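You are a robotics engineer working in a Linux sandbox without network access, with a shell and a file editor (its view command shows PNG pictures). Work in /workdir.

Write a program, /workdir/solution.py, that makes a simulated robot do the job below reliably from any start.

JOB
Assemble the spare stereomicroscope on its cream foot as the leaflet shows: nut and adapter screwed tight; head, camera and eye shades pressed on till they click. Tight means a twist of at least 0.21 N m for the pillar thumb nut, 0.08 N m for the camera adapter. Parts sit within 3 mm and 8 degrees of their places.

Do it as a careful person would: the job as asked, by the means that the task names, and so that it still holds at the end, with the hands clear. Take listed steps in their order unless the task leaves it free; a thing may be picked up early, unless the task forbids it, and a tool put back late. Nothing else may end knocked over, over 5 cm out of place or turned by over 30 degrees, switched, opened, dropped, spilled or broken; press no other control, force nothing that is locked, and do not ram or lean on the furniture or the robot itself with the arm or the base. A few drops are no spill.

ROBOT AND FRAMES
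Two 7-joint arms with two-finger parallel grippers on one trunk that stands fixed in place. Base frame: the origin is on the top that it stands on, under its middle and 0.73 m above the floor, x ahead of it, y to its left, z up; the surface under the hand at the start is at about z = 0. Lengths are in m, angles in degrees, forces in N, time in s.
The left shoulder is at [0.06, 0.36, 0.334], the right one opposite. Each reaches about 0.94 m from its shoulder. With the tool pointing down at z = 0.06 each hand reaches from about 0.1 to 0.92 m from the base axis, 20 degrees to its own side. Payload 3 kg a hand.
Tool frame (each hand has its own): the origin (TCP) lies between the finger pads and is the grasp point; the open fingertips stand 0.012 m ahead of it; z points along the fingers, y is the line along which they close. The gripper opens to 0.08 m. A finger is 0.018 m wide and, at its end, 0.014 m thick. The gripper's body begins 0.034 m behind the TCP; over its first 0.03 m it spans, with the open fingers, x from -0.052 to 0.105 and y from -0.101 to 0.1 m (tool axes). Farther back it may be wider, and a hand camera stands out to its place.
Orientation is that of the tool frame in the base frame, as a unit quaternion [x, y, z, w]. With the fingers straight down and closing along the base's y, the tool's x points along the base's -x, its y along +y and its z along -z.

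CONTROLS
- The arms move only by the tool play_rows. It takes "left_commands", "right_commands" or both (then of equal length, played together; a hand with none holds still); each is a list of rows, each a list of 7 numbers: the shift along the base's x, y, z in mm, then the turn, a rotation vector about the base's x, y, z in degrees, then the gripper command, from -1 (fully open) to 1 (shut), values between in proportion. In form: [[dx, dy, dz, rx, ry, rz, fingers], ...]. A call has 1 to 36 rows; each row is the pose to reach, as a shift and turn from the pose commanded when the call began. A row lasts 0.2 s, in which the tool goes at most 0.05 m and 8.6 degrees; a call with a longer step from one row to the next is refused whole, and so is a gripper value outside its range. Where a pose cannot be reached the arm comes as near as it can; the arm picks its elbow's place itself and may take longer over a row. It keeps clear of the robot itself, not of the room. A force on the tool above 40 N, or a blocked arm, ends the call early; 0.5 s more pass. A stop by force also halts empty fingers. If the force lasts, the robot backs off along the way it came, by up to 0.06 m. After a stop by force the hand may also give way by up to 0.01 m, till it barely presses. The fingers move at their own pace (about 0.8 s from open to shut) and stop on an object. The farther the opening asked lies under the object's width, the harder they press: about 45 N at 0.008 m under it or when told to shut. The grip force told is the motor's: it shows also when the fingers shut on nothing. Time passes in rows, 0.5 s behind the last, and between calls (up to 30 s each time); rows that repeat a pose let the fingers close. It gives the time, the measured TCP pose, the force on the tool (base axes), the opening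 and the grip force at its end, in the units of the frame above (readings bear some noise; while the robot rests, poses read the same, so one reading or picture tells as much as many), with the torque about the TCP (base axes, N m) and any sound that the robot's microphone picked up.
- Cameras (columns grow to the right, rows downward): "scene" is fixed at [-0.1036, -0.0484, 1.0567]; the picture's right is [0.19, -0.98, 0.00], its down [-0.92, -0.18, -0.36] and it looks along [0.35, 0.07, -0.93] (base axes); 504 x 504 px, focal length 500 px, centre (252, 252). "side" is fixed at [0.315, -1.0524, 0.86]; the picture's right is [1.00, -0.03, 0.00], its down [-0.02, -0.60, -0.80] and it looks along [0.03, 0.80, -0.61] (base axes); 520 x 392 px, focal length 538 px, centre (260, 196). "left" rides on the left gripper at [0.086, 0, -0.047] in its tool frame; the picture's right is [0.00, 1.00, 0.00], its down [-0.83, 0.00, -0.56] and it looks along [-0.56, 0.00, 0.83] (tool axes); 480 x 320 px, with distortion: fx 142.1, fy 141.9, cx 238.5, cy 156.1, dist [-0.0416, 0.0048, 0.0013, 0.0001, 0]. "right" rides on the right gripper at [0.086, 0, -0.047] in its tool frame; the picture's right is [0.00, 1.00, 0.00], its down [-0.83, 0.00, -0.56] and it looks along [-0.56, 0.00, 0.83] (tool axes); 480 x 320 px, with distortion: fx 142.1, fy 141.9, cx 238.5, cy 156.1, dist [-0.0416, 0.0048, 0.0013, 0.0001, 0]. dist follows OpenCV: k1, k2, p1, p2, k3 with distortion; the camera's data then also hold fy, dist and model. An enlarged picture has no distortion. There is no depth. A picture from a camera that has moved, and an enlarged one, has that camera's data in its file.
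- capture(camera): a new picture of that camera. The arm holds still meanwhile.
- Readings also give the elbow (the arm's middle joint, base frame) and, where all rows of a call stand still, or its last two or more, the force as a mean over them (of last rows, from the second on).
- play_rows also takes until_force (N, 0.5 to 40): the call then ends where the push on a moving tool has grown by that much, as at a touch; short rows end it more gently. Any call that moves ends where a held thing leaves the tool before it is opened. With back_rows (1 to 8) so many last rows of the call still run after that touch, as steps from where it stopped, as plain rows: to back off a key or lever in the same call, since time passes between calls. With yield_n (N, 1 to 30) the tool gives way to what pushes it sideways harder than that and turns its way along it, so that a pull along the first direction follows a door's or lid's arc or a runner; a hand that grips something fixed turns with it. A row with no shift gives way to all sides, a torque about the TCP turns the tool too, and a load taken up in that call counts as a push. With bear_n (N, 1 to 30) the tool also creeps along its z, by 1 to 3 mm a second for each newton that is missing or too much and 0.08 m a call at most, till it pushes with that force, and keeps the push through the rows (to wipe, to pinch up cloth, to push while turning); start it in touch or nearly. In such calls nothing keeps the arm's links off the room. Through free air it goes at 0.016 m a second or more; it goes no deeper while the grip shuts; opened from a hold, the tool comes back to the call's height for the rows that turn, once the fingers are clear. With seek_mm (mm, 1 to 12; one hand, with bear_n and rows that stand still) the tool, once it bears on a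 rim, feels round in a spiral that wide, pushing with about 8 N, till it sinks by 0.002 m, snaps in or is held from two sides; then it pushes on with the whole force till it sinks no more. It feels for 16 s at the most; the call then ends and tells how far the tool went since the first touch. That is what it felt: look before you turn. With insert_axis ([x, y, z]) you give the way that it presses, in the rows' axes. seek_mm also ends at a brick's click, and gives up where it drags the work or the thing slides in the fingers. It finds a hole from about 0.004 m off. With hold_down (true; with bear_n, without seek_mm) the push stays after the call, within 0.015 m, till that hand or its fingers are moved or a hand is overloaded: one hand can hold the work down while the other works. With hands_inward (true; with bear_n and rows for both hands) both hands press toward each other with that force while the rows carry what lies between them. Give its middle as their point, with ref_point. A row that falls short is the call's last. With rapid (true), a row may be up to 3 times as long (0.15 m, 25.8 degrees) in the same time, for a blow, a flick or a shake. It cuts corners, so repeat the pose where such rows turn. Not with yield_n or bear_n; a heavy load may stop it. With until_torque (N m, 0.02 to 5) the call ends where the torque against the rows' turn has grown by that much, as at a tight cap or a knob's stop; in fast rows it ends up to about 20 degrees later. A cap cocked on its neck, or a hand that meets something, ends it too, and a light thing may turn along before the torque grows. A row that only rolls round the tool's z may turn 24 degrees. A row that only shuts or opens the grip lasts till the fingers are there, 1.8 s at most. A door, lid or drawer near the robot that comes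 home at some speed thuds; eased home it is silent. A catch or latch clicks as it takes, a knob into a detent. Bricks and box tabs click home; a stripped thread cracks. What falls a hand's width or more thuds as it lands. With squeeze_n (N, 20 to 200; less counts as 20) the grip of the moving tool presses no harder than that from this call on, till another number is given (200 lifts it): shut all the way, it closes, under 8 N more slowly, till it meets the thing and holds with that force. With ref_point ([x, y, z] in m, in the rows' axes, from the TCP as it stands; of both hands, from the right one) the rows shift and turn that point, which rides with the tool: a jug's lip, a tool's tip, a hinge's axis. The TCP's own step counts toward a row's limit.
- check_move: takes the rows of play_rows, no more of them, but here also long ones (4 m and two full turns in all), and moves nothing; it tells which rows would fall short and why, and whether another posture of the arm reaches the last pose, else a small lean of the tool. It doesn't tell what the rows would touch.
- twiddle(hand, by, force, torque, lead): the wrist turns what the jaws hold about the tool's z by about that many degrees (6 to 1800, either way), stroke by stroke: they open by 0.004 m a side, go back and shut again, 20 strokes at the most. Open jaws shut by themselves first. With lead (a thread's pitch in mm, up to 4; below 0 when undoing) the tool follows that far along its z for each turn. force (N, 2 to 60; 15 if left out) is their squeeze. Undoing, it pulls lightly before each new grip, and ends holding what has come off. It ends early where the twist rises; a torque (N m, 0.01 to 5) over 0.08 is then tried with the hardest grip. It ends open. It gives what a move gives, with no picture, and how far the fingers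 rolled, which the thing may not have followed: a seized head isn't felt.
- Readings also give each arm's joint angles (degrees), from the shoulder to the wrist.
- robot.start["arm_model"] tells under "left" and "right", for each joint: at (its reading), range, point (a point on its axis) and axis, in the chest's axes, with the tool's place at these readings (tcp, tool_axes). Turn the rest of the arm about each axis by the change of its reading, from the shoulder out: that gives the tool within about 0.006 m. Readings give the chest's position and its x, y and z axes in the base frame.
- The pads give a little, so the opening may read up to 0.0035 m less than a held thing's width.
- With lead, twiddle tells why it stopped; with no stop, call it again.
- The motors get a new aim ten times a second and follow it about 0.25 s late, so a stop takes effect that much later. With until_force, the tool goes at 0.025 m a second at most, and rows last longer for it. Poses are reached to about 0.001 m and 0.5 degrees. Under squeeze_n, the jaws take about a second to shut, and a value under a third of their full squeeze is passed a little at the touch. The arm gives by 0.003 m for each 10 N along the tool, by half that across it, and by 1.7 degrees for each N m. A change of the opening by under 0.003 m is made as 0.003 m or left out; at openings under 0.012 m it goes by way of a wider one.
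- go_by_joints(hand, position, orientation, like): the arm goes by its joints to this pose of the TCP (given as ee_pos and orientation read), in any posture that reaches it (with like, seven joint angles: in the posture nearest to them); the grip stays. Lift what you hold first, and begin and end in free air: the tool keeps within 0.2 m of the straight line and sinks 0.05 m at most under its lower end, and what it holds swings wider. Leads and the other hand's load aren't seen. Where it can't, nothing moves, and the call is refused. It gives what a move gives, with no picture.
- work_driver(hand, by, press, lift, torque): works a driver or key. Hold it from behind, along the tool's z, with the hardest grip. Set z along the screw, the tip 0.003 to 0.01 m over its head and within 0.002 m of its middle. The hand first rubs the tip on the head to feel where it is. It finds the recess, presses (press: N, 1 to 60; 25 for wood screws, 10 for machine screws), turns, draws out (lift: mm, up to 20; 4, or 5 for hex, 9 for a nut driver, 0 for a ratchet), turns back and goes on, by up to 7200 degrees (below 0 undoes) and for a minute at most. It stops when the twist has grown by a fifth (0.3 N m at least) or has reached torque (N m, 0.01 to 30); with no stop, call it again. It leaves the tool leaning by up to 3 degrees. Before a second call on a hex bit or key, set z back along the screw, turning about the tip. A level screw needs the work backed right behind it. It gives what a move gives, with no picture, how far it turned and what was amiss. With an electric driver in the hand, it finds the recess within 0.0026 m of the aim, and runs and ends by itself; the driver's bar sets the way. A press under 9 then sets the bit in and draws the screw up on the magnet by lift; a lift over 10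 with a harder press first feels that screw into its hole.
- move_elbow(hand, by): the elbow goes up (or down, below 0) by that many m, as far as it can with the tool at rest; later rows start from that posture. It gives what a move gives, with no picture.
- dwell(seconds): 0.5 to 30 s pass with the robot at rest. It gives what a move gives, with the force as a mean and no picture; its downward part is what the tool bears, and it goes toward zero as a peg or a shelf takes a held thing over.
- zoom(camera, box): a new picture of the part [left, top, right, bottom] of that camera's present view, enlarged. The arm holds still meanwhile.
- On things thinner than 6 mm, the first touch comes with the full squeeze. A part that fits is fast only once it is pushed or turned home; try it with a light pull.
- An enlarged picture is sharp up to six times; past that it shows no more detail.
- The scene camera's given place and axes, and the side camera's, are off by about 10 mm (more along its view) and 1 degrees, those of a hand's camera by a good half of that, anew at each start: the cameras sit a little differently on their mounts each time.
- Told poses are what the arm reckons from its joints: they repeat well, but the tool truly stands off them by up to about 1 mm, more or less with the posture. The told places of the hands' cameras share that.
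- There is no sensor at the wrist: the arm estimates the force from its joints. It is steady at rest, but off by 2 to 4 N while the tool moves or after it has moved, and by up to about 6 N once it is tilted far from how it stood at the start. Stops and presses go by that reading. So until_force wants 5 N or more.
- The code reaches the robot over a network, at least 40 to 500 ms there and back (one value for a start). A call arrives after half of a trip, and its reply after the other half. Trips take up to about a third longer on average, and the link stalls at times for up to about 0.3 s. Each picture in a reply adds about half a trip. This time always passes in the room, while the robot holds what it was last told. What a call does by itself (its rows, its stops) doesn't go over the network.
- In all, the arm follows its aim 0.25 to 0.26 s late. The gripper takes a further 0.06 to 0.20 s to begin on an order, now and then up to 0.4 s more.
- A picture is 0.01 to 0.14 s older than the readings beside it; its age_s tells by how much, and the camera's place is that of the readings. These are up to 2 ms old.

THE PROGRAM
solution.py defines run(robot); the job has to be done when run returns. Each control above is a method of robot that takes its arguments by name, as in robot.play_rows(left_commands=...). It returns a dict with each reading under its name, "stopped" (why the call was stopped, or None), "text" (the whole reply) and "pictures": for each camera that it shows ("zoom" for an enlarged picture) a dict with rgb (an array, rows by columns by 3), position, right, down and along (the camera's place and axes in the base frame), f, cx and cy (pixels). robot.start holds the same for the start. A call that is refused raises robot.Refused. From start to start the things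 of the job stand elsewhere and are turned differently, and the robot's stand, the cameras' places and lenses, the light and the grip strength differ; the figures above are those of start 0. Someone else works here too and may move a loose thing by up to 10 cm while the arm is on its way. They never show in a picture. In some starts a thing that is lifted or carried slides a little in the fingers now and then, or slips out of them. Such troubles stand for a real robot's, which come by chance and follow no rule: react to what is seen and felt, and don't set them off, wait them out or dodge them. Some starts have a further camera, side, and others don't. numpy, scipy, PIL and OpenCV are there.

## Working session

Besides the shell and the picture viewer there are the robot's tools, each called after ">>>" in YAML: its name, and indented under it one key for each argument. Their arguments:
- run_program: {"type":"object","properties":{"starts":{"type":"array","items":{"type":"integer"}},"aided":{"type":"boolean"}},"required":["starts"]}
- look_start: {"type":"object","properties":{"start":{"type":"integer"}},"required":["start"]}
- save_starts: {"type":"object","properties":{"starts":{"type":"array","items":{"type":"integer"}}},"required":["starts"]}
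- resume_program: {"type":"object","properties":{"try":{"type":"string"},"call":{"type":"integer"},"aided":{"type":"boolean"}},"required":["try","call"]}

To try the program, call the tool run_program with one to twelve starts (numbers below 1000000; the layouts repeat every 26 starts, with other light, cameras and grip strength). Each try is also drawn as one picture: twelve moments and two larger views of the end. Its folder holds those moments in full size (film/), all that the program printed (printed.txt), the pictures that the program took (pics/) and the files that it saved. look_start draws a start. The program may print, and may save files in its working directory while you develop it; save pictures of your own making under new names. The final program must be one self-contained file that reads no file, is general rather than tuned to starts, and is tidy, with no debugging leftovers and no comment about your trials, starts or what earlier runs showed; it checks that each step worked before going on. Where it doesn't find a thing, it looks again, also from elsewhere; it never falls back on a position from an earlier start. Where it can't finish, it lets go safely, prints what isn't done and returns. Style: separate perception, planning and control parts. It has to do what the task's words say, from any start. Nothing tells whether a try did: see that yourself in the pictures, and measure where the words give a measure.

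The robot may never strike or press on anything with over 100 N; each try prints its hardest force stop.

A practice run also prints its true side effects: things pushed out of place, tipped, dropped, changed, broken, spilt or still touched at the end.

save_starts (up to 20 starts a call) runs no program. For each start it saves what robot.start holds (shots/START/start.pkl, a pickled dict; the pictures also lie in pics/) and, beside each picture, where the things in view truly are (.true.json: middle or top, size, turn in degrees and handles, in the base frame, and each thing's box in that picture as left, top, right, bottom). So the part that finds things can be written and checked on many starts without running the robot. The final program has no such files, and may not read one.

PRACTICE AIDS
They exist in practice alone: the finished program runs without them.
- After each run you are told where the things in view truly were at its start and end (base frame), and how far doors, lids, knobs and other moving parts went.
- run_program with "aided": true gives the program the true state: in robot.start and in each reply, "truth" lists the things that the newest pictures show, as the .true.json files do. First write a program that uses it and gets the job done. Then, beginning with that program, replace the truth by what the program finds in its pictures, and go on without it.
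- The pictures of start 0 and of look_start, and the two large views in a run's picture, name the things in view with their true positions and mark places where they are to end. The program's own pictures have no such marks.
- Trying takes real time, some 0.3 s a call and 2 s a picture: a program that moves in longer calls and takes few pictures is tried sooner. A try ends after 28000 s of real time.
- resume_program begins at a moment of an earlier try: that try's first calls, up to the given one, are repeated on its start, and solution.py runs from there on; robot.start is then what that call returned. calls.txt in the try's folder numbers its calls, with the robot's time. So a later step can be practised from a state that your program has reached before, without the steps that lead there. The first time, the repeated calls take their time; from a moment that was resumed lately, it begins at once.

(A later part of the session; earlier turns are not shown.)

```bash
cd /workdir && cat src/b_xkit.py src/d_kinematics.py
```

```text
@dataclass(eq=False)
class Grip:
    tool: np.ndarray        # the tool's pose in the part's frame
    width: float
    cost: float


def grips(width, heights, pitches=(0,), yaws=(0,), at=(0, 0), back=0.0, cost=0.0):
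    """Grips across a part. A pitch above 0 leans the hand away from its camera; `back` draws it out a little."""
    return [Grip(mm(*at, height) @ turn(z=yaw) @ turn(y=pitch) @ mm(z=back) @ FINGERS_DOWN, width * MM,
                 cost + abs(pitch) / 20 + 0.3 * rank)
            for rank, height in enumerate(heights) for pitch in pitches for yaw in yaws]


@dataclass(eq=False)
class Kind:
    """A sort of part. Its frame stands under the hole or shank by which it is fitted, with z as in the assembly."""
    name: str
    solids: list
    grips: list = ()
    period: float = 0.0     # the least turn about z that makes no difference; 0 for a round part

    def turns(self, step=15):
        """The turns about z, at least `step` apart, that make no difference."""
        return [turn(z=angle) for angle in np.arange(0, 360, self.period or step)]

    @cached_property
    def hull(self):
        return np.concatenate([transform(s.at, s.ring(r, z, 4 * MM)[0]) for s in self.solids for r, z in s.profile])

    @cached_property
    def centre(self):
        return (self.hull.min(axis=0) + self.hull.max(axis=0)) / 2

    @cached_property
    def radius(self):
        return np.linalg.norm(self.hull - self.centre, axis=1).max()


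LEANS = (0, 15, -15, 30, 45)
TUBES = [mm(side * 30, -19.4, 42) @ turn(x=30) for side in (1, -1)]
AXLES = [mm(z=26) @ turn(y=side * 90) for side in (1, -1)]

FOOT = Kind("microscope foot", [
    rod("cream", 15.5, 0, 15.6, bevel=1, core=(56.8, 71.8)),
    rod("cream", 8, 15.6, 18.5, core=(57.6, 45.7), at=mm(y=-26.8)),
    tube("cream", 28.8, 28.9, 18.4, 18.5, at=mm(y=-27)),
    rod("cream", 4, 15.6, 65, core=(14.9, 11.9), at=mm(y=57)),
    rod("metal", 1, 65, 136.4, core=(10.8, 7.8), at=mm(y=57)),
    rod("metal", 4.7, 136.4, 150.5, at=mm(y=57)),
    *(rod("metal", 2.1, 18.5, 30.2, at=mm(side * 50, -19)) for side in (1, -1))], period=360)
DISC = Kind("stage disc", [rod("white", 28, 0, 8.8)], grips(55.5, (16.5, 18), LEANS))
CLIP = Kind("stage clip", [rod("metal", 8.5, 0, 17.7, bevel=0.8), rod("metal", 0.1, 6.1, 7.1, core=(13.9, 3.4), at=mm(22))],
            grips(17, (16.5, 18), LEANS, (0, 180)) + grips(17, (21,), LEANS[:3], range(15, 360, 30), cost=1), period=360)
COLLAR = Kind("stop collar", [Solid("black", (0.1, 0), (5.5, 0), (5.5, 23.8), (1.2, 23.8), (0.1, 22.6), core=(12.8, 9.8))],
              grips(30.6, (26,), LEANS) + grips(36.6, (26,), LEANS, (90,)), period=180)
FOCUS_ARM = Kind("focus arm", [
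    Solid("cream", (0.1, 0), (8, 0), (8, 47.6), (0.1, 47.6), core=(12.2, 9.2)),
    rod("cream", 2, 16.5, 32.9, core=(12.8, 18.7), at=mm(y=-36.2)),
    tube("cream", 26.6, 29.8, 18.9, 33.7, at=mm(y=-84)),
    rod("cream", 1, 0, 16.5, core=(8, 4), at=mm(y=-49)),
    rod("metal", 3, -38, 38, at=AXLES[0]), rod("metal", 9.2, -21.9, 21.9, at=AXLES[0])],
    grips(29.6, (33,), LEANS, (90, -90), at=(0, -36)) + grips(34.4, (48,), LEANS, (0, 180), cost=1)
    + grips(59.6, (31,), LEANS, (90, -90), at=(0, -84), cost=3), period=360)
NUT = Kind("pillar thumb nut", [rod("black", 15.1, 0, 19, bevel=1.5)], grips(31, (16.5,)))
WHEEL = Kind("focus wheel", [rod("blue", 18.6, 0, 19.8, bevel=1.5), rod("metal", 9, 19.8, 20)],
             grips(37, (18,), (45, 30, 15, 0, -15), cost=0))
LIGHT = Kind("light ring", [
    Solid("black", (19.3, 0), (25.5, 0), (25.5, 21.5), (29.3, 21.5), (29.3, 35), (20.7, 35), (19.3, 33.4)),
    tube("yellow", 28.8, 29.4, 24.9, 31.2)], grips(58.5, (35,), LEANS))
OBJECTIVE = Kind("zoom objective", [
    rod("black", 18.7, 0, 43), tube("red", 18.2, 18.8, 3.4, 7.4), rod("cream", 26, 43, 52.7),
    rod("metal", 21.3, 52.7, 87, bevel=1.5), rod("glass", 14.9, 87, 87.1)], grips(43, (77,), LEANS))
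ZOOM_RING = Kind("zoom ring", [tube("black", 22.7, 27.8, 0, 19.8)], grips(55.5, (18,), LEANS))
HEAD = Kind("binocular head", [
    rod("cream", 9.8, 13.8, 38.7, core=(35, 18)), tube("cream", 22, 26, 0, 13.8),
    rod("metal", 8.8, 38.7, 51.6, bevel=1, at=mm(y=12.1)), rod("glass", 6.8, 51.6, 51.7, at=mm(y=12.1)),
    *(tube("black", 11.3, 13.8, 3, 23.8, at=pose) for pose in TUBES)],
    grips(55.6, (40,), (0,), (0, 180)), period=360)
ADAPTER = Kind("camera adapter", [rod("metal", 14.2, 0, 31.7), rod("black", 10.8, 31.7, 41, bevel=1)],
               grips(28.5, (21,), (-45, -60, -75, -90, 75, 90), back=4))
CAMERA = Kind("camera", [rod("black", 19.9, 0, 9.5), rod("red", 21.9, 9.5, 33.7, bevel=2), rod("glass", 13, 33.7, 33.9)],
              grips(43.8, (26,), LEANS))
EYEPIECE = Kind("eyepiece", [
    rod("metal", 10, 0, 19.3), rod("black", 14.3, 19.3, 41.2), tube("white", 13.8, 14.4, 20.7, 22.8),
    rod("black", 12, 41.2, 49, bevel=1.2), rod("glass", 9, 49, 49.1)], grips(28, (37,), LEANS))
SHADE = Kind("eye shade", [Solid("green", (12.3, 0), (15.6, 0), (15.6, 8.2), (18, 17.2), (15.4, 17.2), (12.3, 8.2))],
             grips(36, (16,), LEANS))


@dataclass(eq=False)
class Step:
    """One part's place: `seat` is its pose in the frame of the part that takes it, the `parent`-th one fitted."""
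    kind: Kind
    parent: Kind
    seat: np.ndarray
    entry: float            # mm above its seat at which the part first meets its parent
    action: str = "set"     # set, slide, press or screw
    which: int = 0          # of two parents of one kind
    torque: float = 0.0


LEAFLET = [
    Step(DISC, FOOT, mm(0, -27, 16), 4),
    *(Step(CLIP, FOOT, mm(side * 50, -19, 19.5) @ turn(z=90 + side * 90), 12) for side in (1, -1)),
    Step(COLLAR, FOOT, mm(0, 57, 66), 86, "slide"),
    Step(FOCUS_ARM, FOOT, mm(0, 57, 90), 62),
    Step(NUT, FOCUS_ARM, mm(z=48), 14, "screw", torque=0.21),
    *(Step(WHEEL, FOCUS_ARM, axle @ mm(z=23), 15) for axle in AXLES),
    Step(LIGHT, FOCUS_ARM, mm(0, -84, 12.3), 22),
    Step(OBJECTIVE, LIGHT, mm(z=-8), 43),
    Step(ZOOM_RING, OBJECTIVE, mm(z=54), 34),
    Step(HEAD, OBJECTIVE, mm(z=74), 14, "press"),
    Step(ADAPTER, HEAD, mm(0, 12.1, 38.7), 13, "screw", torque=0.08),
    Step(CAMERA, ADAPTER, mm(z=31.7), 10, "press"),
    *(Step(EYEPIECE, HEAD, pose @ mm(z=4.5), 20) for pose in TUBES),
    *(Step(SHADE, EYEPIECE, mm(z=41.2), 8, "press", which) for which in (0, 1))]
# ======================================================================================
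# Planning: the arms' kinematics
# ======================================================================================

UPPER_ARM, FOREARM, ELBOW_OFFSET, WRIST_OFFSET, WRIST_TO_TCP = 0.316, 0.384, 0.0825, 0.088, 0.207
LINKS = ((0, 0, 0), (0, 0, -90), (0, UPPER_ARM, 90), (ELBOW_OFFSET, 0, 90),
         (-ELBOW_OFFSET, FOREARM, -90), (0, 0, 90), (WRIST_OFFSET, 0, 90))
LINK_POSES = np.array([turn(x=twist) @ shift(reach, 0, rise) for reach, rise, twist in LINKS])


def spins(radians):
    """Poses that turn about z, one for each of the angles."""
    poses = np.zeros(np.shape(radians) + (4, 4))
    poses[..., 0, 0] = poses[..., 1, 1] = np.cos(radians)
    poses[..., 1, 0] = np.sin(radians)
    poses[..., 0, 1] = -poses[..., 1, 0]
    poses[..., 2, 2] = poses[..., 3, 3] = 1
    return poses


class Kinematics:
    """Forward and inverse kinematics of one arm. A posture holds the seven joint readings."""

    def __init__(self, hand, start):
        model = start["arm_model"][hand]
        self.side = side = 1 if hand == "right" else -1
        self.signs = np.array([side, 1, side, -1, side, -1, side])
        self.zeros = np.array([0, 0, 0, 0, 0, 180, 0])
        self.low, self.high = np.array(model["range"]).T
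        self.shoulder = shift(*np.add(start["chest position"], model["point"][0]))
        self.mount = shift(z=WRIST_TO_TCP) @ turn(z=180)

    def frames(self, postures):
        """The poses of the seven links and of the tool, for any array of postures."""
        joints = spins(np.radians(self.signs * postures + self.zeros))
        frames = [self.shoulder]
        for index, link in enumerate(LINK_POSES):
            frames.append(frames[-1] @ link @ joints[..., index, :, :])
        return np.stack(frames[1:] + [frames[-1] @ self.mount], axis=-3)

    def tool(self, postures):
        return self.frames(postures)[..., -1, :, :]

    def slack(self, postures):
        """How many degrees the joint nearest to its end has left."""
        return np.minimum(postures - self.low, self.high - postures).min(axis=-1)

    def postures(self, tool, step=4.0):
        """Postures that reach a tool pose, sampled along the last joint's range."""
        last = np.radians(self.signs[6] * np.arange(self.low[6], self.high[6], step))
        wrist = tool @ inverse(self.mount) @ spins(-last) @ inverse(LINK_POSES[6])
        span = wrist[:, :3, 3] - self.shoulder[:3, 3]
        a, upper, fore = ELBOW_OFFSET, UPPER_ARM, FOREARM
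        along, across = 2 * (upper * fore - a * a), -2 * a * (upper + fore)
        cosine = ((span ** 2).sum(1) - 2 * a * a - upper ** 2 - fore ** 2) / np.hypot(along, across)
        elbow = np.arctan2(across, along) - np.arccos(np.clip(cosine, -1, 1))
        side = a * np.cos(elbow) + upper * np.sin(elbow) - a
        ahead = upper * np.cos(elbow) - a * np.sin(elbow) + fore
        x, y, z = np.einsum("nij,ni->jn", wrist[:, :3, :3], span)
        valid = (np.abs(cosine) < 1) & (np.abs(z) < np.abs(side))
        first_roll = np.arcsin(np.clip(z / side, -1, 1))
        found = []
        for roll in (first_roll, np.pi - first_roll):
            bend = np.arctan2(ahead, side * np.cos(roll)) - np.arctan2(y, x)
            lower = LINK_POSES[3] @ spins(elbow) @ LINK_POSES[4] @ spins(roll) @ LINK_POSES[5] @ spins(bend)
            r = wrist[:, :3, :3] @ lower[:, :3, :3].transpose(0, 2, 1)
            for flip in (1, -1):
                found.append(np.stack([
                    np.arctan2(flip * r[:, 1, 2], flip * r[:, 0, 2]),
                    flip * np.arccos(np.clip(r[:, 2, 2], -1, 1)),
                    np.arctan2(flip * r[:, 2, 1], -flip * r[:, 2, 0]),
                    elbow, roll, bend, last], axis=1)[valid])
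        middle = (self.low + self.high) / 2
        postures = middle + wrap((np.degrees(np.concatenate(found)) - self.zeros) * self.signs - middle)
        return postures[self.slack(postures) > 0]

    def track(self, postures, tool):
        """Where the least joint motion takes each posture when the tool goes to a nearby pose."""
        for attempt in range(4):
            frames = self.frames(postures)
            now, axes, points = frames[:, -1], frames[:, :7, :3, 2], frames[:, :7, :3, 3]
            miss = np.hstack([tool[:3, 3] - now[:, :3, 3],
                              np.cross(now[:, :3, :3], tool[None, :3, :3], axis=1).sum(2) / 2])
            if attempt == 3:
                return postures, np.abs(miss).max(axis=1) < 0.002
            jacobian = np.concatenate([np.cross(axes, now[:, None, :3, 3] - points), axes], axis=2)
            square = jacobian.transpose(0, 2, 1) @ jacobian + 1e-4 * np.eye(6)
            step = (jacobian @ np.linalg.solve(square, miss[..., None]))[..., 0]
            postures = postures + self.signs * np.degrees(step)
```

```bash
cd /workdir && cat src/c_vision.py src/h_eyes.py
```

```text
# ======================================================================================
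# Perception: fitting solids to the edges in a picture
# ======================================================================================

def camera_pose(picture):
    pose = shift(*picture["position"])
    pose[:3, :3] = Rotation.from_matrix(np.array([picture["right"], picture["down"], picture["along"]]).T).as_matrix()
    return pose


def lookup(image, pixels):
    """Interpolates an image at an array of (column, row) places; 0 outside it."""
    grid = np.asarray(pixels, np.float32).reshape(len(pixels), -1, 2) - 0.5
    return cv2.remap(image, grid, None, cv2.INTER_LINEAR).reshape(np.shape(pixels)[:-1] + image.shape[2:])


class View:
    """An undistorted picture with the camera's pose. `cover` lists solids, in the base frame, that hide things.

    A stitched picture may have gaps: its "known" mask tells which pixels hold something.
    """
    DIRECTIONS = 8

    def __init__(self, picture, pose, cover=()):
        self.pose, self.cover = pose, list(cover)
        self.focal, self.centre = picture["f"], np.array([picture["cx"], picture["cy"]])
        self.rgb = cv2.GaussianBlur(picture["rgb"].astype(np.float32), (0, 0), 0.8)
        self.size = np.array(self.rgb.shape[1::-1])
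        known = picture.get("known", np.ones(self.rgb.shape[:2], np.uint8))
        self.known = cv2.erode(known, np.ones((9, 9), np.uint8), borderValue=0) > 0
        self.slopes = [cv2.Sobel(self.rgb, -1, *order, scale=1 / 8) * self.known[..., None] for order in ((1, 0), (0, 1))]
        grain = np.median(np.sqrt((self.slopes[0] ** 2 + self.slopes[1] ** 2).sum(axis=2))[self.known])
        self.faint = 1.5 * grain + 1.0
        self.edge_maps = {}

    @property
    def eye(self):
        return self.pose[:3, 3]

    def project(self, points):
        local = transform(inverse(self.pose), points)
        return self.centre + self.focal * local[..., :2] / np.maximum(local[..., 2:], 1e-3)

    def shows(self, pixels):
        places = np.clip(pixels, 0, self.size - 1).astype(int)
        return self.known[places[..., 1], places[..., 0]]

    def on_level(self, pixels, height=0.0):
        """Where the rays through these pixels meet a level plane."""
        flat = (np.asarray(pixels, float) - self.centre) / self.focal
        rays = np.concatenate([flat, np.ones_like(flat[..., :1])], axis=-1) @ self.pose[:3, :3].T
        return self.eye + rays * (height - self.eye[2]) / np.minimum(rays[..., 2:], -1e-3)

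    def pixel_size(self, point):
        return transform(inverse(self.pose), point)[2] / self.focal

    def clarity(self, slope):
        """From 0 for no edge to 1 for a plain one."""
        return slope ** 2 / (slope ** 2 + self.faint ** 2)

    def edge_map(self, spread):
        """For each direction, how plain an edge that runs across it is within `spread` pixels of each pixel."""
        if spread not in self.edge_maps:
            across, down = self.slopes
            xx, xy, yy = ((a * b).sum(axis=2) for a, b in ((across, across), (across, down), (down, down)))
            xx, xy, yy = (cv2.GaussianBlur(term, (0, 0), 0.8) for term in (xx, xy, yy))
            slope = np.sqrt(np.hypot(xx - yy, 2 * xy))
            plain = self.clarity(slope / 2) * (slope >= 0.6 * cv2.dilate(slope, np.ones((5, 5), np.uint8)))
            doubled = np.arctan2(2 * xy, xx - yy)
            disc = cv2.getStructuringElement(cv2.MORPH_ELLIPSE, (2 * spread + 1,) * 2)
            maps = [plain * np.maximum(np.cos(doubled - 2 * np.pi * k / self.DIRECTIONS), 0) ** 3
                    for k in range(self.DIRECTIONS)]
            self.edge_maps[spread] = np.array([cv2.GaussianBlur(cv2.dilate(m, disc), (0, 0), spread / 2 + 0.5)
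                                               for m in maps])
        return self.edge_maps[spread]

    def unhidden(self, solids, pose, points):
        """Which of a part's points (part frame) are in the picture and not hidden."""
        seen = self.shows(self.project(transform(pose, points)))
        eye = transform(inverse(pose), self.eye)
        for solid in list(solids) + placed(self.cover, inverse(pose)):
            seen[seen] = ~solid.hides(points[seen], eye)
        return seen

    def outline(self, solids, pose, spacing=7):
        """The visible edge points of a part (part frame), with their pixels and the edges' normals there."""
        eye = transform(inverse(pose), self.eye)
        step = spacing * self.pixel_size(transform(pose @ solids[0].at, (0, 0, solids[0].top)))
        points, tangents = (np.concatenate(group) for group in zip(*(s.edges(eye, abs(step)) for s in solids)))
        seen = self.unhidden(solids, pose, points)
        points, tangents = points[seen], tangents[seen]
        pixels = self.project(transform(pose, points))
        along = unit(self.project(transform(pose, points + 0.1 * MM * tangents)) - pixels)
        return points, pixels, along[:, ::-1] * (1, -1)

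    def nearest_edges(self, pixels, normals, reach):
        """How far along each normal the likeliest edge lies, and how plain it is."""
        offsets = np.arange(-reach - 1, reach + 1.1, 0.5)
        tangents = normals[:, ::-1] * (1, -1)
        probes = (pixels[:, None, None] + offsets[:, None, None] * normals[:, None, None]
                  + np.array([-2, 0, 2])[:, None] * tangents[:, None, None])
        across, down = (lookup(slope, probes).mean(axis=2) for slope in self.slopes)
        slope, sideways = (np.linalg.norm(across * v[:, None, :1] + down * v[:, None, 1:], axis=2)
                           for v in (normals, tangents))
        before, middle, after = slope[:, :-2], slope[:, 1:-1], slope[:, 2:]
        plain = self.clarity(np.maximum(middle - 1.5 * sideways[:, 1:-1], 0)) * ((middle > before) & (middle >= after))
        pick = np.arange(len(pixels)), (plain * middle ** 0.3 * np.exp(-(offsets[1:-1] / reach) ** 2)).argmax(axis=1)
        bend = np.minimum(before[pick] - 2 * middle[pick] + after[pick], -1e-6)
        return offsets[1:-1][pick[1]] + np.clip(0.25 * (before[pick] - after[pick]) / bend, -0.5, 0.5), plain[pick]


def camera_matrix(picture):
    return np.array([[picture["f"], 0, picture["cx"] - 0.5], [0, picture["f"], picture["cy"] - 0.5], [0, 0, 1]])


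def stitched(pictures, low, high):
    """Joins pictures taken from one place into one that looks straight down, a pixel to each mm of the table."""
    x, y, z = pictures[0]["position"]
    size = tuple(int(side / MM) for side in np.subtract(high, low)[::-1])
    whole = dict(position=(x, y, z), right=(0, -1, 0), down=(-1, 0, 0), along=(0, 0, -1),
                 f=z / MM, cx=(high[1] - y) / MM, cy=(high[0] - x) / MM)
    rays = camera_pose(whole)[:3, :3] @ np.linalg.inv(camera_matrix(whole))
    total = np.zeros(size[::-1] + (4,), np.float32)
    for picture in pictures:
        rgb = picture["rgb"].astype(np.float32)
        weight = np.outer(*(np.hanning(side) + 0.01 for side in rgb.shape[:2])).astype(np.float32)[..., None]
        warp = camera_matrix(picture) @ camera_pose(picture)[:3, :3].T @ rays
        total += cv2.warpPerspective(np.dstack([rgb * weight, weight]), warp, size,
                                     flags=cv2.INTER_LINEAR | cv2.WARP_INVERSE_MAP)
    weight = total[..., 3:]
    return dict(whole, rgb=(total[..., :3] / np.maximum(weight, 1e-6)).astype(np.uint8),
                known=(weight[..., 0] > 5e-5).astype(np.uint8))


@dataclass
class Fit:
    pose: np.ndarray
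    support: float = 0.0                # the share of the visible edges that the pictures bear out
    information: np.ndarray = None      # inverse covariance of a shift (m) and turn (radians) in the part frame


def nudged(pose, twist):
    return pose @ shift(*twist[:3]) @ turn(*np.degrees(twist[3:]))


def twist_between(start, end):
    change = inverse(start) @ end
    return np.append(change[:3, 3], np.radians(rotation_between(np.eye(4), change)))


def search(view, solids, poses, reach, axes=((1, 0, 0), (0, 1, 0))):
    """The pose that best lines up with the edges, among these poses shifted by up to `reach` along two axes."""
    best = Fit(poses[0], -1.0)
    for pose in poses:
        points, pixels, normals = view.outline(solids, pose, spacing=10)
        if len(points) < 8:
            continue
        every = len(points) // 160 + 1
        points, pixels, normals = transform(pose, points[::every]), pixels[::every], normals[::every]
        pixel = view.pixel_size(points.mean(axis=0))
        spread = int(np.clip(reach / pixel / 30, 1, 4))
        count = int(min(reach / pixel / spread / 1.5, 30)) + 1
        steps = np.linspace(-reach, reach, 2 * count + 1)
        shifts = np.stack(np.meshgrid(steps, steps), axis=-1).reshape(-1, 2)
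        flow = np.array([view.project(points + MM * np.array(axis)) - pixels for axis in axes]) / MM
        places = (pixels + (shifts @ flow.reshape(2, -1)).reshape(len(shifts), -1, 2)).astype(int)
        places = np.clip(places, 0, view.size - 1)
        bins = np.round(np.arctan2(normals[:, 1], normals[:, 0]) / np.pi * View.DIRECTIONS).astype(int)
        scores = view.edge_map(spread)[bins % View.DIRECTIONS, places[..., 1], places[..., 0]].mean(axis=1)
        if scores.max() > best.support:
            best = Fit(shift(*shifts[scores.argmax()] @ np.array(axes)) @ pose, float(scores.max()))
    return best


def refine(views, solids, pose, doubt, prior=None, reaches=(5, 4, 3, 2, 1.5, 1.5)):
    """Pulls a part's edges onto those in the views.

    `doubt` tells how far the pose may differ from `prior`: along the part's axes in mm, about them in degrees.
    """
    prior = pose if prior is None else prior
    stiffness = np.diag(1 / np.append(np.multiply(doubt[:3], MM), np.radians(doubt[3:])) ** 2)
    fit = Fit(pose, 0.0, stiffness)
    for reach in reaches:
        rows, misses, plain = [], [], []
        for view in views:
            points, pixels, normals = view.outline(solids, fit.pose)
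            if len(points) < 8:
                continue
            offsets, clarity = view.nearest_edges(pixels, normals, reach)
            flow = np.array([view.project(transform(fit.pose, points + 0.1 * MM * axis)) - pixels for axis in np.eye(3)])
            lever = np.einsum("anp,np->na", flow, normals) / (0.1 * MM)
            rows.append(np.hstack([lever, np.cross(points, lever)]))
            misses.append(offsets)
            plain.append(clarity)
        if not rows:
            return Fit(fit.pose, 0.0, stiffness)
        rows, misses, plain = np.concatenate(rows), np.concatenate(misses), np.concatenate(plain)
        step, pull = np.zeros(6), stiffness @ twist_between(fit.pose, prior)
        for _ in range(4):
            weights = 0.5 * plain / (1 + ((misses - rows @ step) / (0.35 * reach)) ** 2) ** 2
            information = (rows.T * weights) @ rows
            step = np.linalg.solve(information + stiffness, (rows.T * weights) @ misses + pull)
        support = float(np.mean(plain * (np.abs(misses - rows @ step) < 1.0)))
        fit = Fit(nudged(fit.pose, step), support, information)
    return fit



def relocate(views, part, doubt, frame=None, reach=0.0, swings=(0,), axes=((1, 0, 0), (0, 1, 0))):
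    """Finds a part near where it was thought to be. Its freedom is told along and about the axes of `frame`:
    `doubt` as for refine, and a search by `reach` along two axes and by `swings` about the third."""
    frame = shift(*part.centre) if frame is None else frame
    relative = inverse(frame) @ part.pose
    solids, start = placed(part.kind.solids, relative), frame
    if reach:
        poses = [frame @ turn(*swing * np.cross(*axes)) for swing in swings]
        start = search(views[-1], solids, poses, reach, np.array(axes) @ frame[:3, :3].T).pose
    fit = refine(views, solids, start, doubt)
    return Fit(fit.pose @ relative, fit.support, fit.information)

# ======================================================================================
# Perception: the hand cameras
# ======================================================================================

PALM = rod("robot", 1, -100, -34, core=(29, 100))
PAD = rod("robot", 1, -11, 12.5, core=(9, 6.3))
KNUCKLE = rod("robot", 1, -36, -9, core=(10, 13))


def hand_solids(opening):
    return [PALM] + [solid.moved(shift(y=side * (opening / 2 + offset)))
                     for side in (1, -1) for solid, offset in ((PAD, 7 * MM), (KNUCKLE, 20 * MM))]


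class HandCamera:
    """Takes enlarged pictures, and corrects the pose that is told with them by what calibration found."""

    def __init__(self, arm):
        self.arm = arm
        self.lens = arm.link.robot.start["pictures"][arm.hand]
        self.told_mounts = [inverse(arm.pose) @ camera_pose(self.lens)]
        self.size = np.array(self.lens["rgb"].shape[1::-1])
        self.correction = np.eye(4)

    @property
    def mount(self):
        """The camera's pose in the tool frame."""
        first = self.told_mounts[0]
        return nudged(first, np.mean([twist_between(first, m) for m in self.told_mounts], axis=0)) @ self.correction

    def pixels_of(self, points):
        """Where points fall in the camera's present, distorted picture, and how far ahead of it they lie."""
        local = transform(inverse(self.arm.pose @ self.mount), points)
        flat = local[..., :2] / np.maximum(local[..., 2:], 1e-3)
        square = np.minimum((flat ** 2).sum(axis=-1, keepdims=True), 4.0)
        bend = 1 + self.lens["dist"][0] * square + self.lens["dist"][1] * square ** 2
        return (self.lens["cx"], self.lens["cy"]) + self.lens["f"] * bend * flat, local[..., 2]

    def box_at(self, middle, share):
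        """The box round a pixel that takes this share of the picture's width."""
        half = np.clip(share, 1 / 6, 1) * self.size / 2
        middle = np.clip(middle, half, self.size - half)
        return [int(round(edge)) for edge in (*middle - half, *middle + half)]

    def box_round(self, point, radius):
        middle, depth = self.pixels_of(point)
        distance = np.linalg.norm(point - (self.arm.pose @ self.mount)[:3, 3])
        return self.box_at(middle, 2 * radius * self.lens["f"] * distance / max(depth, 0.01) ** 2 / self.size[1])

    def zoom(self, box):
        picture = self.arm.link.call("zoom", camera=self.arm.hand, box=box)["pictures"]["zoom"]
        self.told_mounts.append(inverse(self.arm.pose) @ camera_pose(picture))
        return picture

    def view(self, picture, cover=()):
        """Turns a picture just taken into a view."""
        hand = placed(hand_solids(self.arm.opening), self.arm.pose)
        return View(picture, camera_pose(picture) @ self.correction, [*cover, *hand])

    def scan(self, low, high):
        """A stitched picture of a rectangle of the table, as far as the camera sees it past the fingers."""
        spots = np.array([(x, y, 0) for x in np.arange(low[0], high[0], 0.02) for y in np.arange(low[1], high[1], 0.02)])
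        pixels, depths = self.pixels_of(spots)
        pixels = pixels[(depths > 0) & ((pixels > 0) & (pixels < self.size * (1, 0.64))).all(axis=1)]
        share, tiles = 0.27, []
        stride = 0.92 * share * self.size
        cells = (pixels - pixels.min(axis=0)) // stride
        for cell, count in zip(*np.unique(cells, axis=0, return_counts=True)):
            if count > 12:
                tiles.append(self.zoom(self.box_at(pixels.min(axis=0) + (cell + 0.5) * stride, share)))
        return tiles

    def look(self, point, radius, cover=()):
        return self.view(self.zoom(self.box_round(point, radius)), cover)

    def tool_in(self, view):
        return view.pose @ inverse(self.mount)

    def aimed(self, point, distance, bearing, slant, lean):
        """The tool pose from which the camera sees a point from `slant` off the vertical, with the tool at `lean`."""
        pose = turn(z=bearing) @ turn(y=-lean) @ FINGERS_DOWN
        back = (turn(z=bearing) @ turn(y=-slant))[:3, 2]
        pose[:3, 3] = point + distance * back - (pose @ self.mount)[:3, 3]
        return pose

    def calibrate(self, views, foot):
        """Finds the correction under which the foot stands in one place on the table in all the views."""
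        fits = [refine([view], foot.kind.solids, view.foot, (8, 8, 15, 2, 2, 2)) for view in views]
        sightings = [(view.pose @ inverse(self.correction), inverse(view.pose) @ fit.pose,
                      np.linalg.cholesky(np.linalg.inv(np.linalg.inv(fit.information + np.eye(6)) + SIGHTING_SPREAD)).T)
                     for view, fit in zip(views, fits)]

        def unpack(x):
            return nudged(np.eye(4), x[:6]), foot.pose @ shift(*x[6:8]) @ turn(z=np.degrees(x[8]))

        def misses(x):
            correction, place = unpack(x)
            return np.concatenate([weight @ twist_between(told @ correction @ seen, place)
                                   for told, seen, weight in sightings] + [x[:6] / MOUNT_SPREAD])

        result = least_squares(misses, np.zeros(9), loss="soft_l1", x_scale=0.01)
        self.correction, foot.pose = unpack(result.x)
        for view, (told, seen, _) in zip(views, sightings):
            view.pose = told @ self.correction
            view.foot = foot.pose
        return fits, np.abs(result.fun[:-6]).reshape(-1, 6).max(axis=1)


SIGHTING_SPREAD = np.diag(np.array([0.3 * MM] * 3 + [np.radians(0.08)] * 3) ** 2)
MOUNT_SPREAD = np.array([6 * MM, 6 * MM, 10 * MM] + [np.radians(0.8)] * 3)
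```

```bash
cd /workdir && cat src/e_planning.py src/f_control.py src/i_mover.py
```

```text
# ======================================================================================
# Planning: clearances, postures and routes
# ======================================================================================

@dataclass
class Block:
    """An obstacle: a rectangle of half sides `core`, grown by `radius`, +-`half` high in its pose."""
    pose: np.ndarray
    core: tuple
    radius: float
    half: float


def post(x, y, radius, bottom, top):
    return Block(shift(x, y, (bottom + top) / 2), (0, 0), radius, (top - bottom) / 2)


def box(low, high, frame=np.eye(4)):
    half = np.subtract(high, low) / 2
    return Block(frame @ shift(*np.add(low, half)), half[:2], 0.0, half[2])


class Obstacles:
    FAR = 0.06

    def __init__(self, blocks):
        self.inverses = np.array([inverse(b.pose) for b in blocks])
        self.centres = np.array([b.pose[:3, 3] for b in blocks])
        self.sizes = np.array([[*b.core, b.radius, b.half] for b in blocks])
        self.bounds = np.hypot(np.hypot(*self.sizes.T[:2]) + self.sizes[:, 2], self.sizes[:, 3])

    def clearance(self, centres, radii):
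        """The least gap, up to FAR, between the blocks and each set of balls (last axes: ball, xyz)."""
        points = centres.reshape(-1, 3)
        radii = np.broadcast_to(radii, centres.shape[:-1]).ravel()
        squares = (points ** 2).sum(1)[:, None] - 2 * points @ self.centres.T + (self.centres ** 2).sum(1)
        ball, block = np.nonzero(squares < (self.bounds + radii.max() + self.FAR) ** 2)
        local = np.abs(np.einsum("nij,nj->ni", self.inverses[block, :3, :3], points[ball])
                       + self.inverses[block, :3, 3])
        sizes = self.sizes[block]
        outside = local[:, :2] - sizes[:, :2]
        across = np.hypot(*np.maximum(outside, 0).T) + np.minimum(outside.max(1), 0) - sizes[:, 2]
        along = local[:, 2] - sizes[:, 3]
        gaps = (np.hypot(np.maximum(across, 0), np.maximum(along, 0))
                + np.minimum(np.maximum(across, along), 0) - radii[ball])
        least = np.full(len(points), self.FAR)
        np.minimum.at(least, ball, gaps)
        return least.reshape(centres.shape[:-1]).min(axis=-1)


# Balls that cover the right arm's links (the left arm is its mirror image): link, centre in its frame, radius.
LINK_BALLS = np.array([
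    (0, 0, 0, -0.14, 0.06), (0, 0, 0, -0.07, 0.065), (0, 0, 0.075, 0, 0.062), (0, 0, -0.075, 0, 0.062),
    (1, 0, -0.07, 0, 0.068), (1, 0, -0.13, 0, 0.06), (1, 0, -0.19, 0, 0.058),
    (2, 0, 0, -0.07, 0.06), (2, 0.04, 0, -0.03, 0.065), (3, 0, 0, 0.058, 0.062), (3, 0, 0, -0.058, 0.062),
    (3, -0.05, 0.035, 0, 0.064), (3, -0.0825, 0.08, 0, 0.06), (3, -0.0825, 0.14, 0, 0.06),
    (4, 0, 0.015, -0.19, 0.06), (4, 0, 0.06, -0.14, 0.045), (4, 0, 0.08, -0.08, 0.045), (4, 0, 0.075, 0, 0.06),
    (5, 0, 0, 0, 0.06), (5, 0.045, 0, 0, 0.058), (5, 0.088, 0.045, 0, 0.052), (5, 0.088, -0.02, 0, 0.052),
    (6, 0, 0, 0.075, 0.055)])
LINK_OF_BALL, LINK_RADII = LINK_BALLS[:, 0].astype(int), LINK_BALLS[:, 4]

# Balls that cover the gripper's body and its camera: centre in the tool frame, radius.
HAND_BALLS = np.array(
    [(x, y, -0.052, 0.018) for x in (-0.008, 0.008) for y in np.linspace(-0.086, 0.086, 13)]
    + [(0, y, -0.09, 0.036) for y in np.linspace(-0.07, 0.07, 5)]
    + [(-0.038, y, z, 0.018) for y in (-0.015, 0.015) for z in (-0.055, -0.08)]
    + [(0.089, 0, -0.057, 0.023), (0.058, 0, -0.08, 0.016), (0, 0, -0.125, 0.046)])


def hand_balls(opening):
    """The balls of the gripper with its fingers at this opening."""
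    finger = np.array([(x, y, z, 0.004) for x in (-0.0055, 0.0055) for y in (0.004, 0.0105) for z in (0.008, -0.003)]
                      + [(0, 0.016, -0.014, 0.009), (0, 0.023, -0.026, 0.01)])
    finger[:, 1] += opening / 2
    return np.vstack([HAND_BALLS, finger, finger * (1, -1, 1, 1)])


def link_centres(frames, side):
    local = LINK_BALLS[:, 1:4].copy()
    local[LINK_OF_BALL == 4, 1] *= side
    links = np.take(frames, LINK_OF_BALL, axis=-3)
    return np.einsum("...bij,bj->...bi", links[..., :3, :3], local) + links[..., :3, 3]


def carried(tools, balls):
    """The centres of balls that ride with the tool, for any array of tool poses."""
    return balls[:, :3] @ np.swapaxes(tools[..., :3, :3], -1, -2) + tools[..., None, :3, 3]


def robot_stand():
    """The camera pole with its foot and bracket, and the two arms' plinths."""
    blocks = [post(0, 0, 0.05, 0, 0.1), box((-0.12, -0.026, 0.08), (0.09, 0.026, 0.125)),
              Block(shift(0, 0, 0.1) @ turn(y=-10) @ shift(z=0.45), (0, 0), 0.03, 0.45)]
    for y in (-0.36, 0.36):
        blocks += [Block(shift(0.02, y, 0.07), (0.04, 0), 0.075, 0.07), box((-0.1, y - 0.1, 0), (0.08, y + 0.1, 0.03))]
    return blocks


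def fine_path(poses, step=0.025, swing=10.0):
    path = [poses[0]]
    for start, end in zip(poses, poses[1:]):
        count = int(max(gap(start, end) / step, np.linalg.norm(rotation_between(start, end)) / swing)) + 1
        path += [blend(start, end, (index + 1) / count) for index in range(count)]
    return path


def thinned(poses, step=0.035, swing=7.0):
    """Keeps of a dense path, without its first pose, as few poses as the length of a row allows."""
    kept = [poses[0]]
    for pose, following in zip(poses[1:], poses[2:]):
        if gap(kept[-1], following) > step or np.linalg.norm(rotation_between(kept[-1], following)) > swing:
            kept.append(pose)
    return kept[1:] + [poses[-1]]


def shortfall(value, comfortable):
    """0 where a margin is comfortable, rising to 1 where none is left."""
    return np.clip(1 - value / comfortable, 0, 1) ** 2


PARKED = np.array([0.0, -45.0, 0.0, 120.0, 0.0, 105.0, 0.0])
RAISED = np.array([0.0, -15.0, 0.0, 120.0, 0.0, 75.0, 0.0])


def raised(posture, share):
    """A posture that keeps the arm's and the hand's headings but is partly lifted into free air."""
    high = RAISED.copy()
    high[0], high[6] = posture[0] + posture[2], posture[6]
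    return posture + share * (high - posture)


class Planner:
    """Plans for one arm among obstacles that stand still. It foresees the postures that rows lead to."""

    def __init__(self, kinematics, blocks):
        self.kinematics = kinematics
        self.obstacles = Obstacles(blocks)

    def arm_clearance(self, postures):
        """The least gap of the links to the room, and of the wrist and hand to the arm itself."""
        frames = self.kinematics.frames(postures)
        centres = link_centres(frames, self.kinematics.side)
        moving, outer, inner = LINK_OF_BALL > 1, LINK_OF_BALL > 4, LINK_OF_BALL < 2
        room = self.obstacles.clearance(centres[:, moving], LINK_RADII[moving])
        table = (centres[:, moving, 2] - LINK_RADII[moving]).min(axis=1)
        far = np.concatenate([centres[:, outer], carried(frames[:, -1], HAND_BALLS)], axis=1)
        apart = np.linalg.norm(far[:, :, None] - centres[:, None, inner], axis=-1)
        itself = apart - np.append(LINK_RADII[outer], HAND_BALLS[:, 3])[:, None] - LINK_RADII[inner]
        return np.minimum(np.minimum(room, table), itself.min(axis=(1, 2)))

    def hand_clearance(self, tools, balls):
        """The least gap of the gripper to the obstacles; below 0 too where it would meet the table."""
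        centres = carried(np.asarray(tools), balls)
        table = (centres[..., 2] - balls[:, 3]).min(axis=-1)
        return np.where(table < 0, table, self.obstacles.clearance(centres, balls[:, 3]))

    def foresee(self, posture, path):
        """The postures along a path of tool poses, or None where the joints cannot follow it."""
        postures = []
        for pose in path:
            moved, reached = self.kinematics.track(posture[None], pose)
            if not reached[0] or np.abs(moved[0] - posture).max() > 25 or self.kinematics.slack(moved[0]) < 1:
                return None
            posture = moved[0]
            postures.append(posture)
        return np.array(postures)

    def strain(self, postures):
        """How awkward a run of postures is: near a joint's end, an obstacle or full stretch. Infinite if unsafe."""
        slack, room = self.kinematics.slack(postures).min(), self.arm_clearance(postures).min()
        if slack < 2.5 or room < 0.005:
            return np.inf
        return 4 * shortfall(slack, 16) + 5 * shortfall(room, 0.05) + 3 * shortfall(postures[:, 3].min() - 25, 40)

    def natural_postures(self, tool):
        """The postures with the elbow at its highest that reach a pose, one for each winding of the wrist."""
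        postures = self.kinematics.postures(tool, 2.0)
        postures = postures[(np.abs(postures[:, 4]) < 100) & (np.abs(postures[:, 2]) < 70)]
        heights = self.kinematics.frames(postures)[:, 3, 2, 3] - 5e-5 * np.abs(postures[:, 2])
        chosen = []
        for posture in postures[np.argsort(-heights)]:
            if all(abs(posture[6] - other[6]) > 200 for other in chosen):
                chosen.append(posture)
        return [posture for posture in chosen if abs(posture[4]) < 85 and abs(posture[2]) < 50]


def leg(start, end):
    """The postures on the straight way from one posture to another, without the first."""
    return np.linspace(start, end, int(np.abs(end - start).max() / 2.5) + 2)[1:]


class Router:
    """Finds a way through free air from one posture to the pose of another. Gaps may be small only near its ends."""
    MARGIN = 0.025

    def __init__(self, planner, start, goal, balls):
        self.planner, self.kinematics, self.balls = planner, planner.kinematics, balls
        self.ends = np.array([start, goal])
        tools = self.kinematics.tool(self.ends)
        self.marks = carried(tools, balls[::8])
        self.hand_gaps, self.arm_gaps = self.hand_gap(tools) - 0.002, planner.arm_clearance(self.ends) - 0.01
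        self.random = np.random.default_rng(0)

    def hand_gap(self, tools):
        table = (carried(tools, self.balls)[..., 2] - self.balls[:, 3]).min(axis=-1)
        return np.minimum(self.planner.hand_clearance(tools, self.balls), table)

    def free(self, postures):
        tools = self.kinematics.tool(postures)
        away = np.abs(carried(tools, self.balls[::8])[:, None] - self.marks).max(axis=(2, 3))
        hand, arm = (np.minimum((gaps + 0.1 * away).min(axis=1), self.MARGIN) for gaps in (self.hand_gaps, self.arm_gaps))
        return (self.hand_gap(tools) > hand) & (self.planner.arm_clearance(postures) > arm)

    def sample(self):
        posture = raised(self.ends[0] + self.random.random() * (self.ends[1] - self.ends[0]), self.random.random())
        posture += self.random.normal(0, 1, 7) * (20, 18, 3, 18, 15, 22, 40)
        return np.clip(posture, self.kinematics.low + 8, self.kinematics.high - 8)

    def grow(self, tree, target):
        """Lengthens the nearest branch of a tree toward a posture. Tells whether it got there."""
        branch = min(tree, key=lambda branch: (np.abs(branch[-1] - target) * (3, 3, 3, 3, 1, 2, 1)).sum())
        postures = leg(branch[-1], target)
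        count = np.append(self.free(postures), False).argmin()
        tree += [branch + [postures[index]] for index in range((count - 1) % 8, count, 8)]
        return count == len(postures)

    def explore(self):
        """Corner postures of a free way, found by growing a tree from each end; None if the trees do not meet."""
        trees = [[[posture]] for posture in self.ends]
        for attempt in range(250):
            one, other = trees[attempt % 2], trees[1 - attempt % 2]
            self.grow(one, self.sample())
            if self.grow(other, one[-1][-1]):
                return trees[0][-1] + trees[1][-1][::-1]
        return None

    def shortened(self, corners):
        kept = [0]
        while kept[-1] < len(corners) - 1:
            kept.append(next((index for index in range(len(corners) - 1, kept[-1] + 1, -1)
                              if self.free(leg(corners[kept[-1]], corners[index])).all()), kept[-1] + 1))
        return [corners[index] for index in kept]

    def candidates(self):
        start, goal = self.ends
        for first, last in ((0, 0), (0.3, 0.3), (0, 0.5), (0.5, 0), (0.6, 0.6), (1, 1)):
            yield [start, raised(start, first), raised(goal, last), goal]
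        for _ in range(6):
            corners = self.explore()
            if corners is None:
                return
            yield self.shortened(corners)

    def path(self):
        """The tool poses of the way, or None."""
        for corners in self.candidates():
            postures = np.vstack([corners[0], *map(leg, corners, corners[1:])])
            if self.free(postures).all():
                path = thinned(self.kinematics.tool(postures))
                foreseen = self.planner.foresee(corners[0], path)
                if foreseen is not None and np.abs(foreseen[:, 4]).max() < 105 and self.free(foreseen).all():
                    return path
        return None
# ======================================================================================
# Control: one arm with its gripper
# ======================================================================================

FULLY_OPEN = 0.08


class Link:
    """Passes calls to the robot and keeps its newest readings."""

    def __init__(self, robot):
        self.robot = robot
        self.reading = robot.start

    def call(self, name, **arguments):
        try:
            reply = getattr(self.robot, name)(**arguments)
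        except self.robot.Refused as refusal:
            raise Trouble(f"{name} was refused: {refusal}") from refusal
        if "left_ee_pos" in reply:
            self.reading = reply
        return reply


class Arm:
    """Moves one arm by rows and keeps track of the pose that it was last told."""

    def __init__(self, link, hand):
        self.link, self.hand = link, hand
        self.kinematics = Kinematics(hand, link.robot.start)
        self.aim = self.pose
        self.asked_opening = FULLY_OPEN

    def read(self, name):
        return np.array(self.link.reading[f"{self.hand}_{name}"], float)

    @property
    def pose(self):
        pose = shift(*self.read("ee_pos"))
        pose[:3, :3] = Rotation.from_quat(self.read("orientation")).as_matrix()
        return pose

    @property
    def posture(self):
        return self.read("joint angles")

    @property
    def opening(self):
        return float(self.read("width"))

    @property
    def force(self):
        return self.read("wrist_force")

    def play(self, path, **options):
        """Plays up to 36 poses as rows. Returns the reply, with "halt": why it ended early, or None."""
        fingers = 1 - 2 * self.asked_opening / FULLY_OPEN
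        rows = [[*(pose - self.aim)[:3, 3] / MM, *rotation_between(self.aim, pose), fingers] for pose in path]
        reply = self.link.call("play_rows", **{f"{self.hand}_commands": np.round(rows, 4).tolist()}, **options)
        reply["halt"] = reply["stopped"] or next((key for key in reply if "out of reach" in key), None)
        if "bear_n" in options or "yield_n" in options or (reply["halt"] and "until_force" not in options):
            self.aim = self.pose
        elif reply["halt"]:
            self.aim = min(fine_path([self.aim, *path], 0.2 * MM), key=lambda pose: gap(pose, self.pose))
        else:
            self.aim = path[-1]
        return reply

    def follow(self, path, **options):
        """Goes along a path of any length; raises Trouble if it is held up."""
        path = fine_path([self.aim, *path], 0.048, 8.4)[1:]
        for chunk in np.array_split(np.array(path), (len(path) + 35) // 36):
            halt = self.play(list(chunk), **options)["halt"]
            if halt:
                raise Trouble(f"the {self.hand} arm was held up: {halt}")

    def move(self, pose, step=0.03, **options):
        self.follow(fine_path([self.aim, pose], step, 7.0)[1:], **options)

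    def steered(self, pose):
        """The aim that takes the tool to a pose if it goes on lagging behind its aim as it does now."""
        aim = turn(*rotation_between(self.pose, self.aim)) @ pose
        aim[:3, 3] = pose[:3, 3] + (self.aim - self.pose)[:3, 3]
        return aim

    def settle(self, pose, within=0.3 * MM):
        """Goes to a pose and then takes out what friction leaves of the way."""
        self.move(pose)
        for _ in range(3):
            if gap(self.pose, pose) > within or np.linalg.norm(rotation_between(self.pose, pose)) > 0.3:
                self.move(self.steered(pose))

    def feel(self, pose, force, step=0.003):
        """Goes slowly toward a pose till the push has grown by `force`. Returns the reply."""
        aim = self.steered(pose)
        return self.play(fine_path([self.aim, aim], max(step, gap(self.aim, aim) / 35))[1:], until_force=force)

    def open(self, opening=FULLY_OPEN):
        self.asked_opening = min(opening, FULLY_OPEN)
        self.play([self.aim])

    def close(self, squeeze):
        self.asked_opening = 0.0
        self.play([self.aim] * 3, squeeze_n=squeeze)


# ======================================================================================
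# Control: taking the arms through the room
# ======================================================================================

@dataclass
class Load:
    part: Part
    grip: Grip
    in_tool: np.ndarray     # the part's pose in the tool frame


def other_hand(hand):
    return HANDS[1 - HANDS.index(hand)]


class Mover:
    """Routes one arm at a time through free air; the other one is parked meanwhile."""

    def __init__(self, link, bench):
        self.link, self.bench = link, bench
        self.arms = {hand: Arm(link, hand) for hand in HANDS}
        self.loads = {hand: None for hand in HANDS}

    def planner(self, hand, without=None, other_parked=True):
        other = self.arms[other_hand(hand)]
        frames = other.kinematics.frames(PARKED if other_parked else other.posture)
        gripper = hand_balls(FULLY_OPEN)[::3]
        centres = np.vstack([link_centres(frames, other.kinematics.side), carried(frames[-1], gripper)])
        posts = [post(x, y, r, z - r, z + r) for (x, y, z), r in zip(centres, np.append(LINK_RADII, gripper[:, 3]))]
        return Planner(self.arms[hand].kinematics, self.bench.blocks(without) + posts)

    def planners(self, without=None):
        return {hand: self.planner(hand, without) for hand in HANDS}

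    def balls(self, hand):
        balls, load = hand_balls(self.arms[hand].opening), self.loads[hand]
        if load is None:
            return balls
        hull = transform(load.in_tool, load.part.kind.hull[::len(load.part.kind.hull) // 40 + 1])
        return np.vstack([balls, np.column_stack([hull, np.full(len(hull), 3 * MM)])])

    def route(self, hand, posture):
        arm = self.arms[hand]
        path = Router(self.planner(hand, other_parked=False), arm.posture, posture, self.balls(hand)).path()
        if path is None:
            raise Trouble(f"the {hand} arm has no free way")
        arm.follow(path)

    def park(self, hand):
        if gap(self.arms[hand].pose, self.arms[hand].kinematics.tool(PARKED)) > 0.03:
            self.route(hand, PARKED)

    def travel(self, hand, posture):
        self.park(other_hand(hand))
        self.route(hand, posture)

    def visit(self, hand, poses):
        """Goes to the least awkward of some tool poses in free air. Tells whether one could be reached."""
        planner, options = self.planner(hand), []
        for pose in poses:
            if planner.hand_clearance(pose, self.balls(hand)) > 0.025:
                options += [(planner.strain(posture[None]) + np.abs(posture - self.arms[hand].posture).max() / 200, posture)
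                            for posture in planner.natural_postures(pose)]
        for cost, posture in sorted(options, key=lambda option: option[0])[:3]:
            self.park(other_hand(hand))
            if cost < 5 and Router(self.planner(hand, other_parked=False), self.arms[hand].posture, posture, self.balls(hand)).path():
                self.route(hand, posture)
                return True
        return False
```

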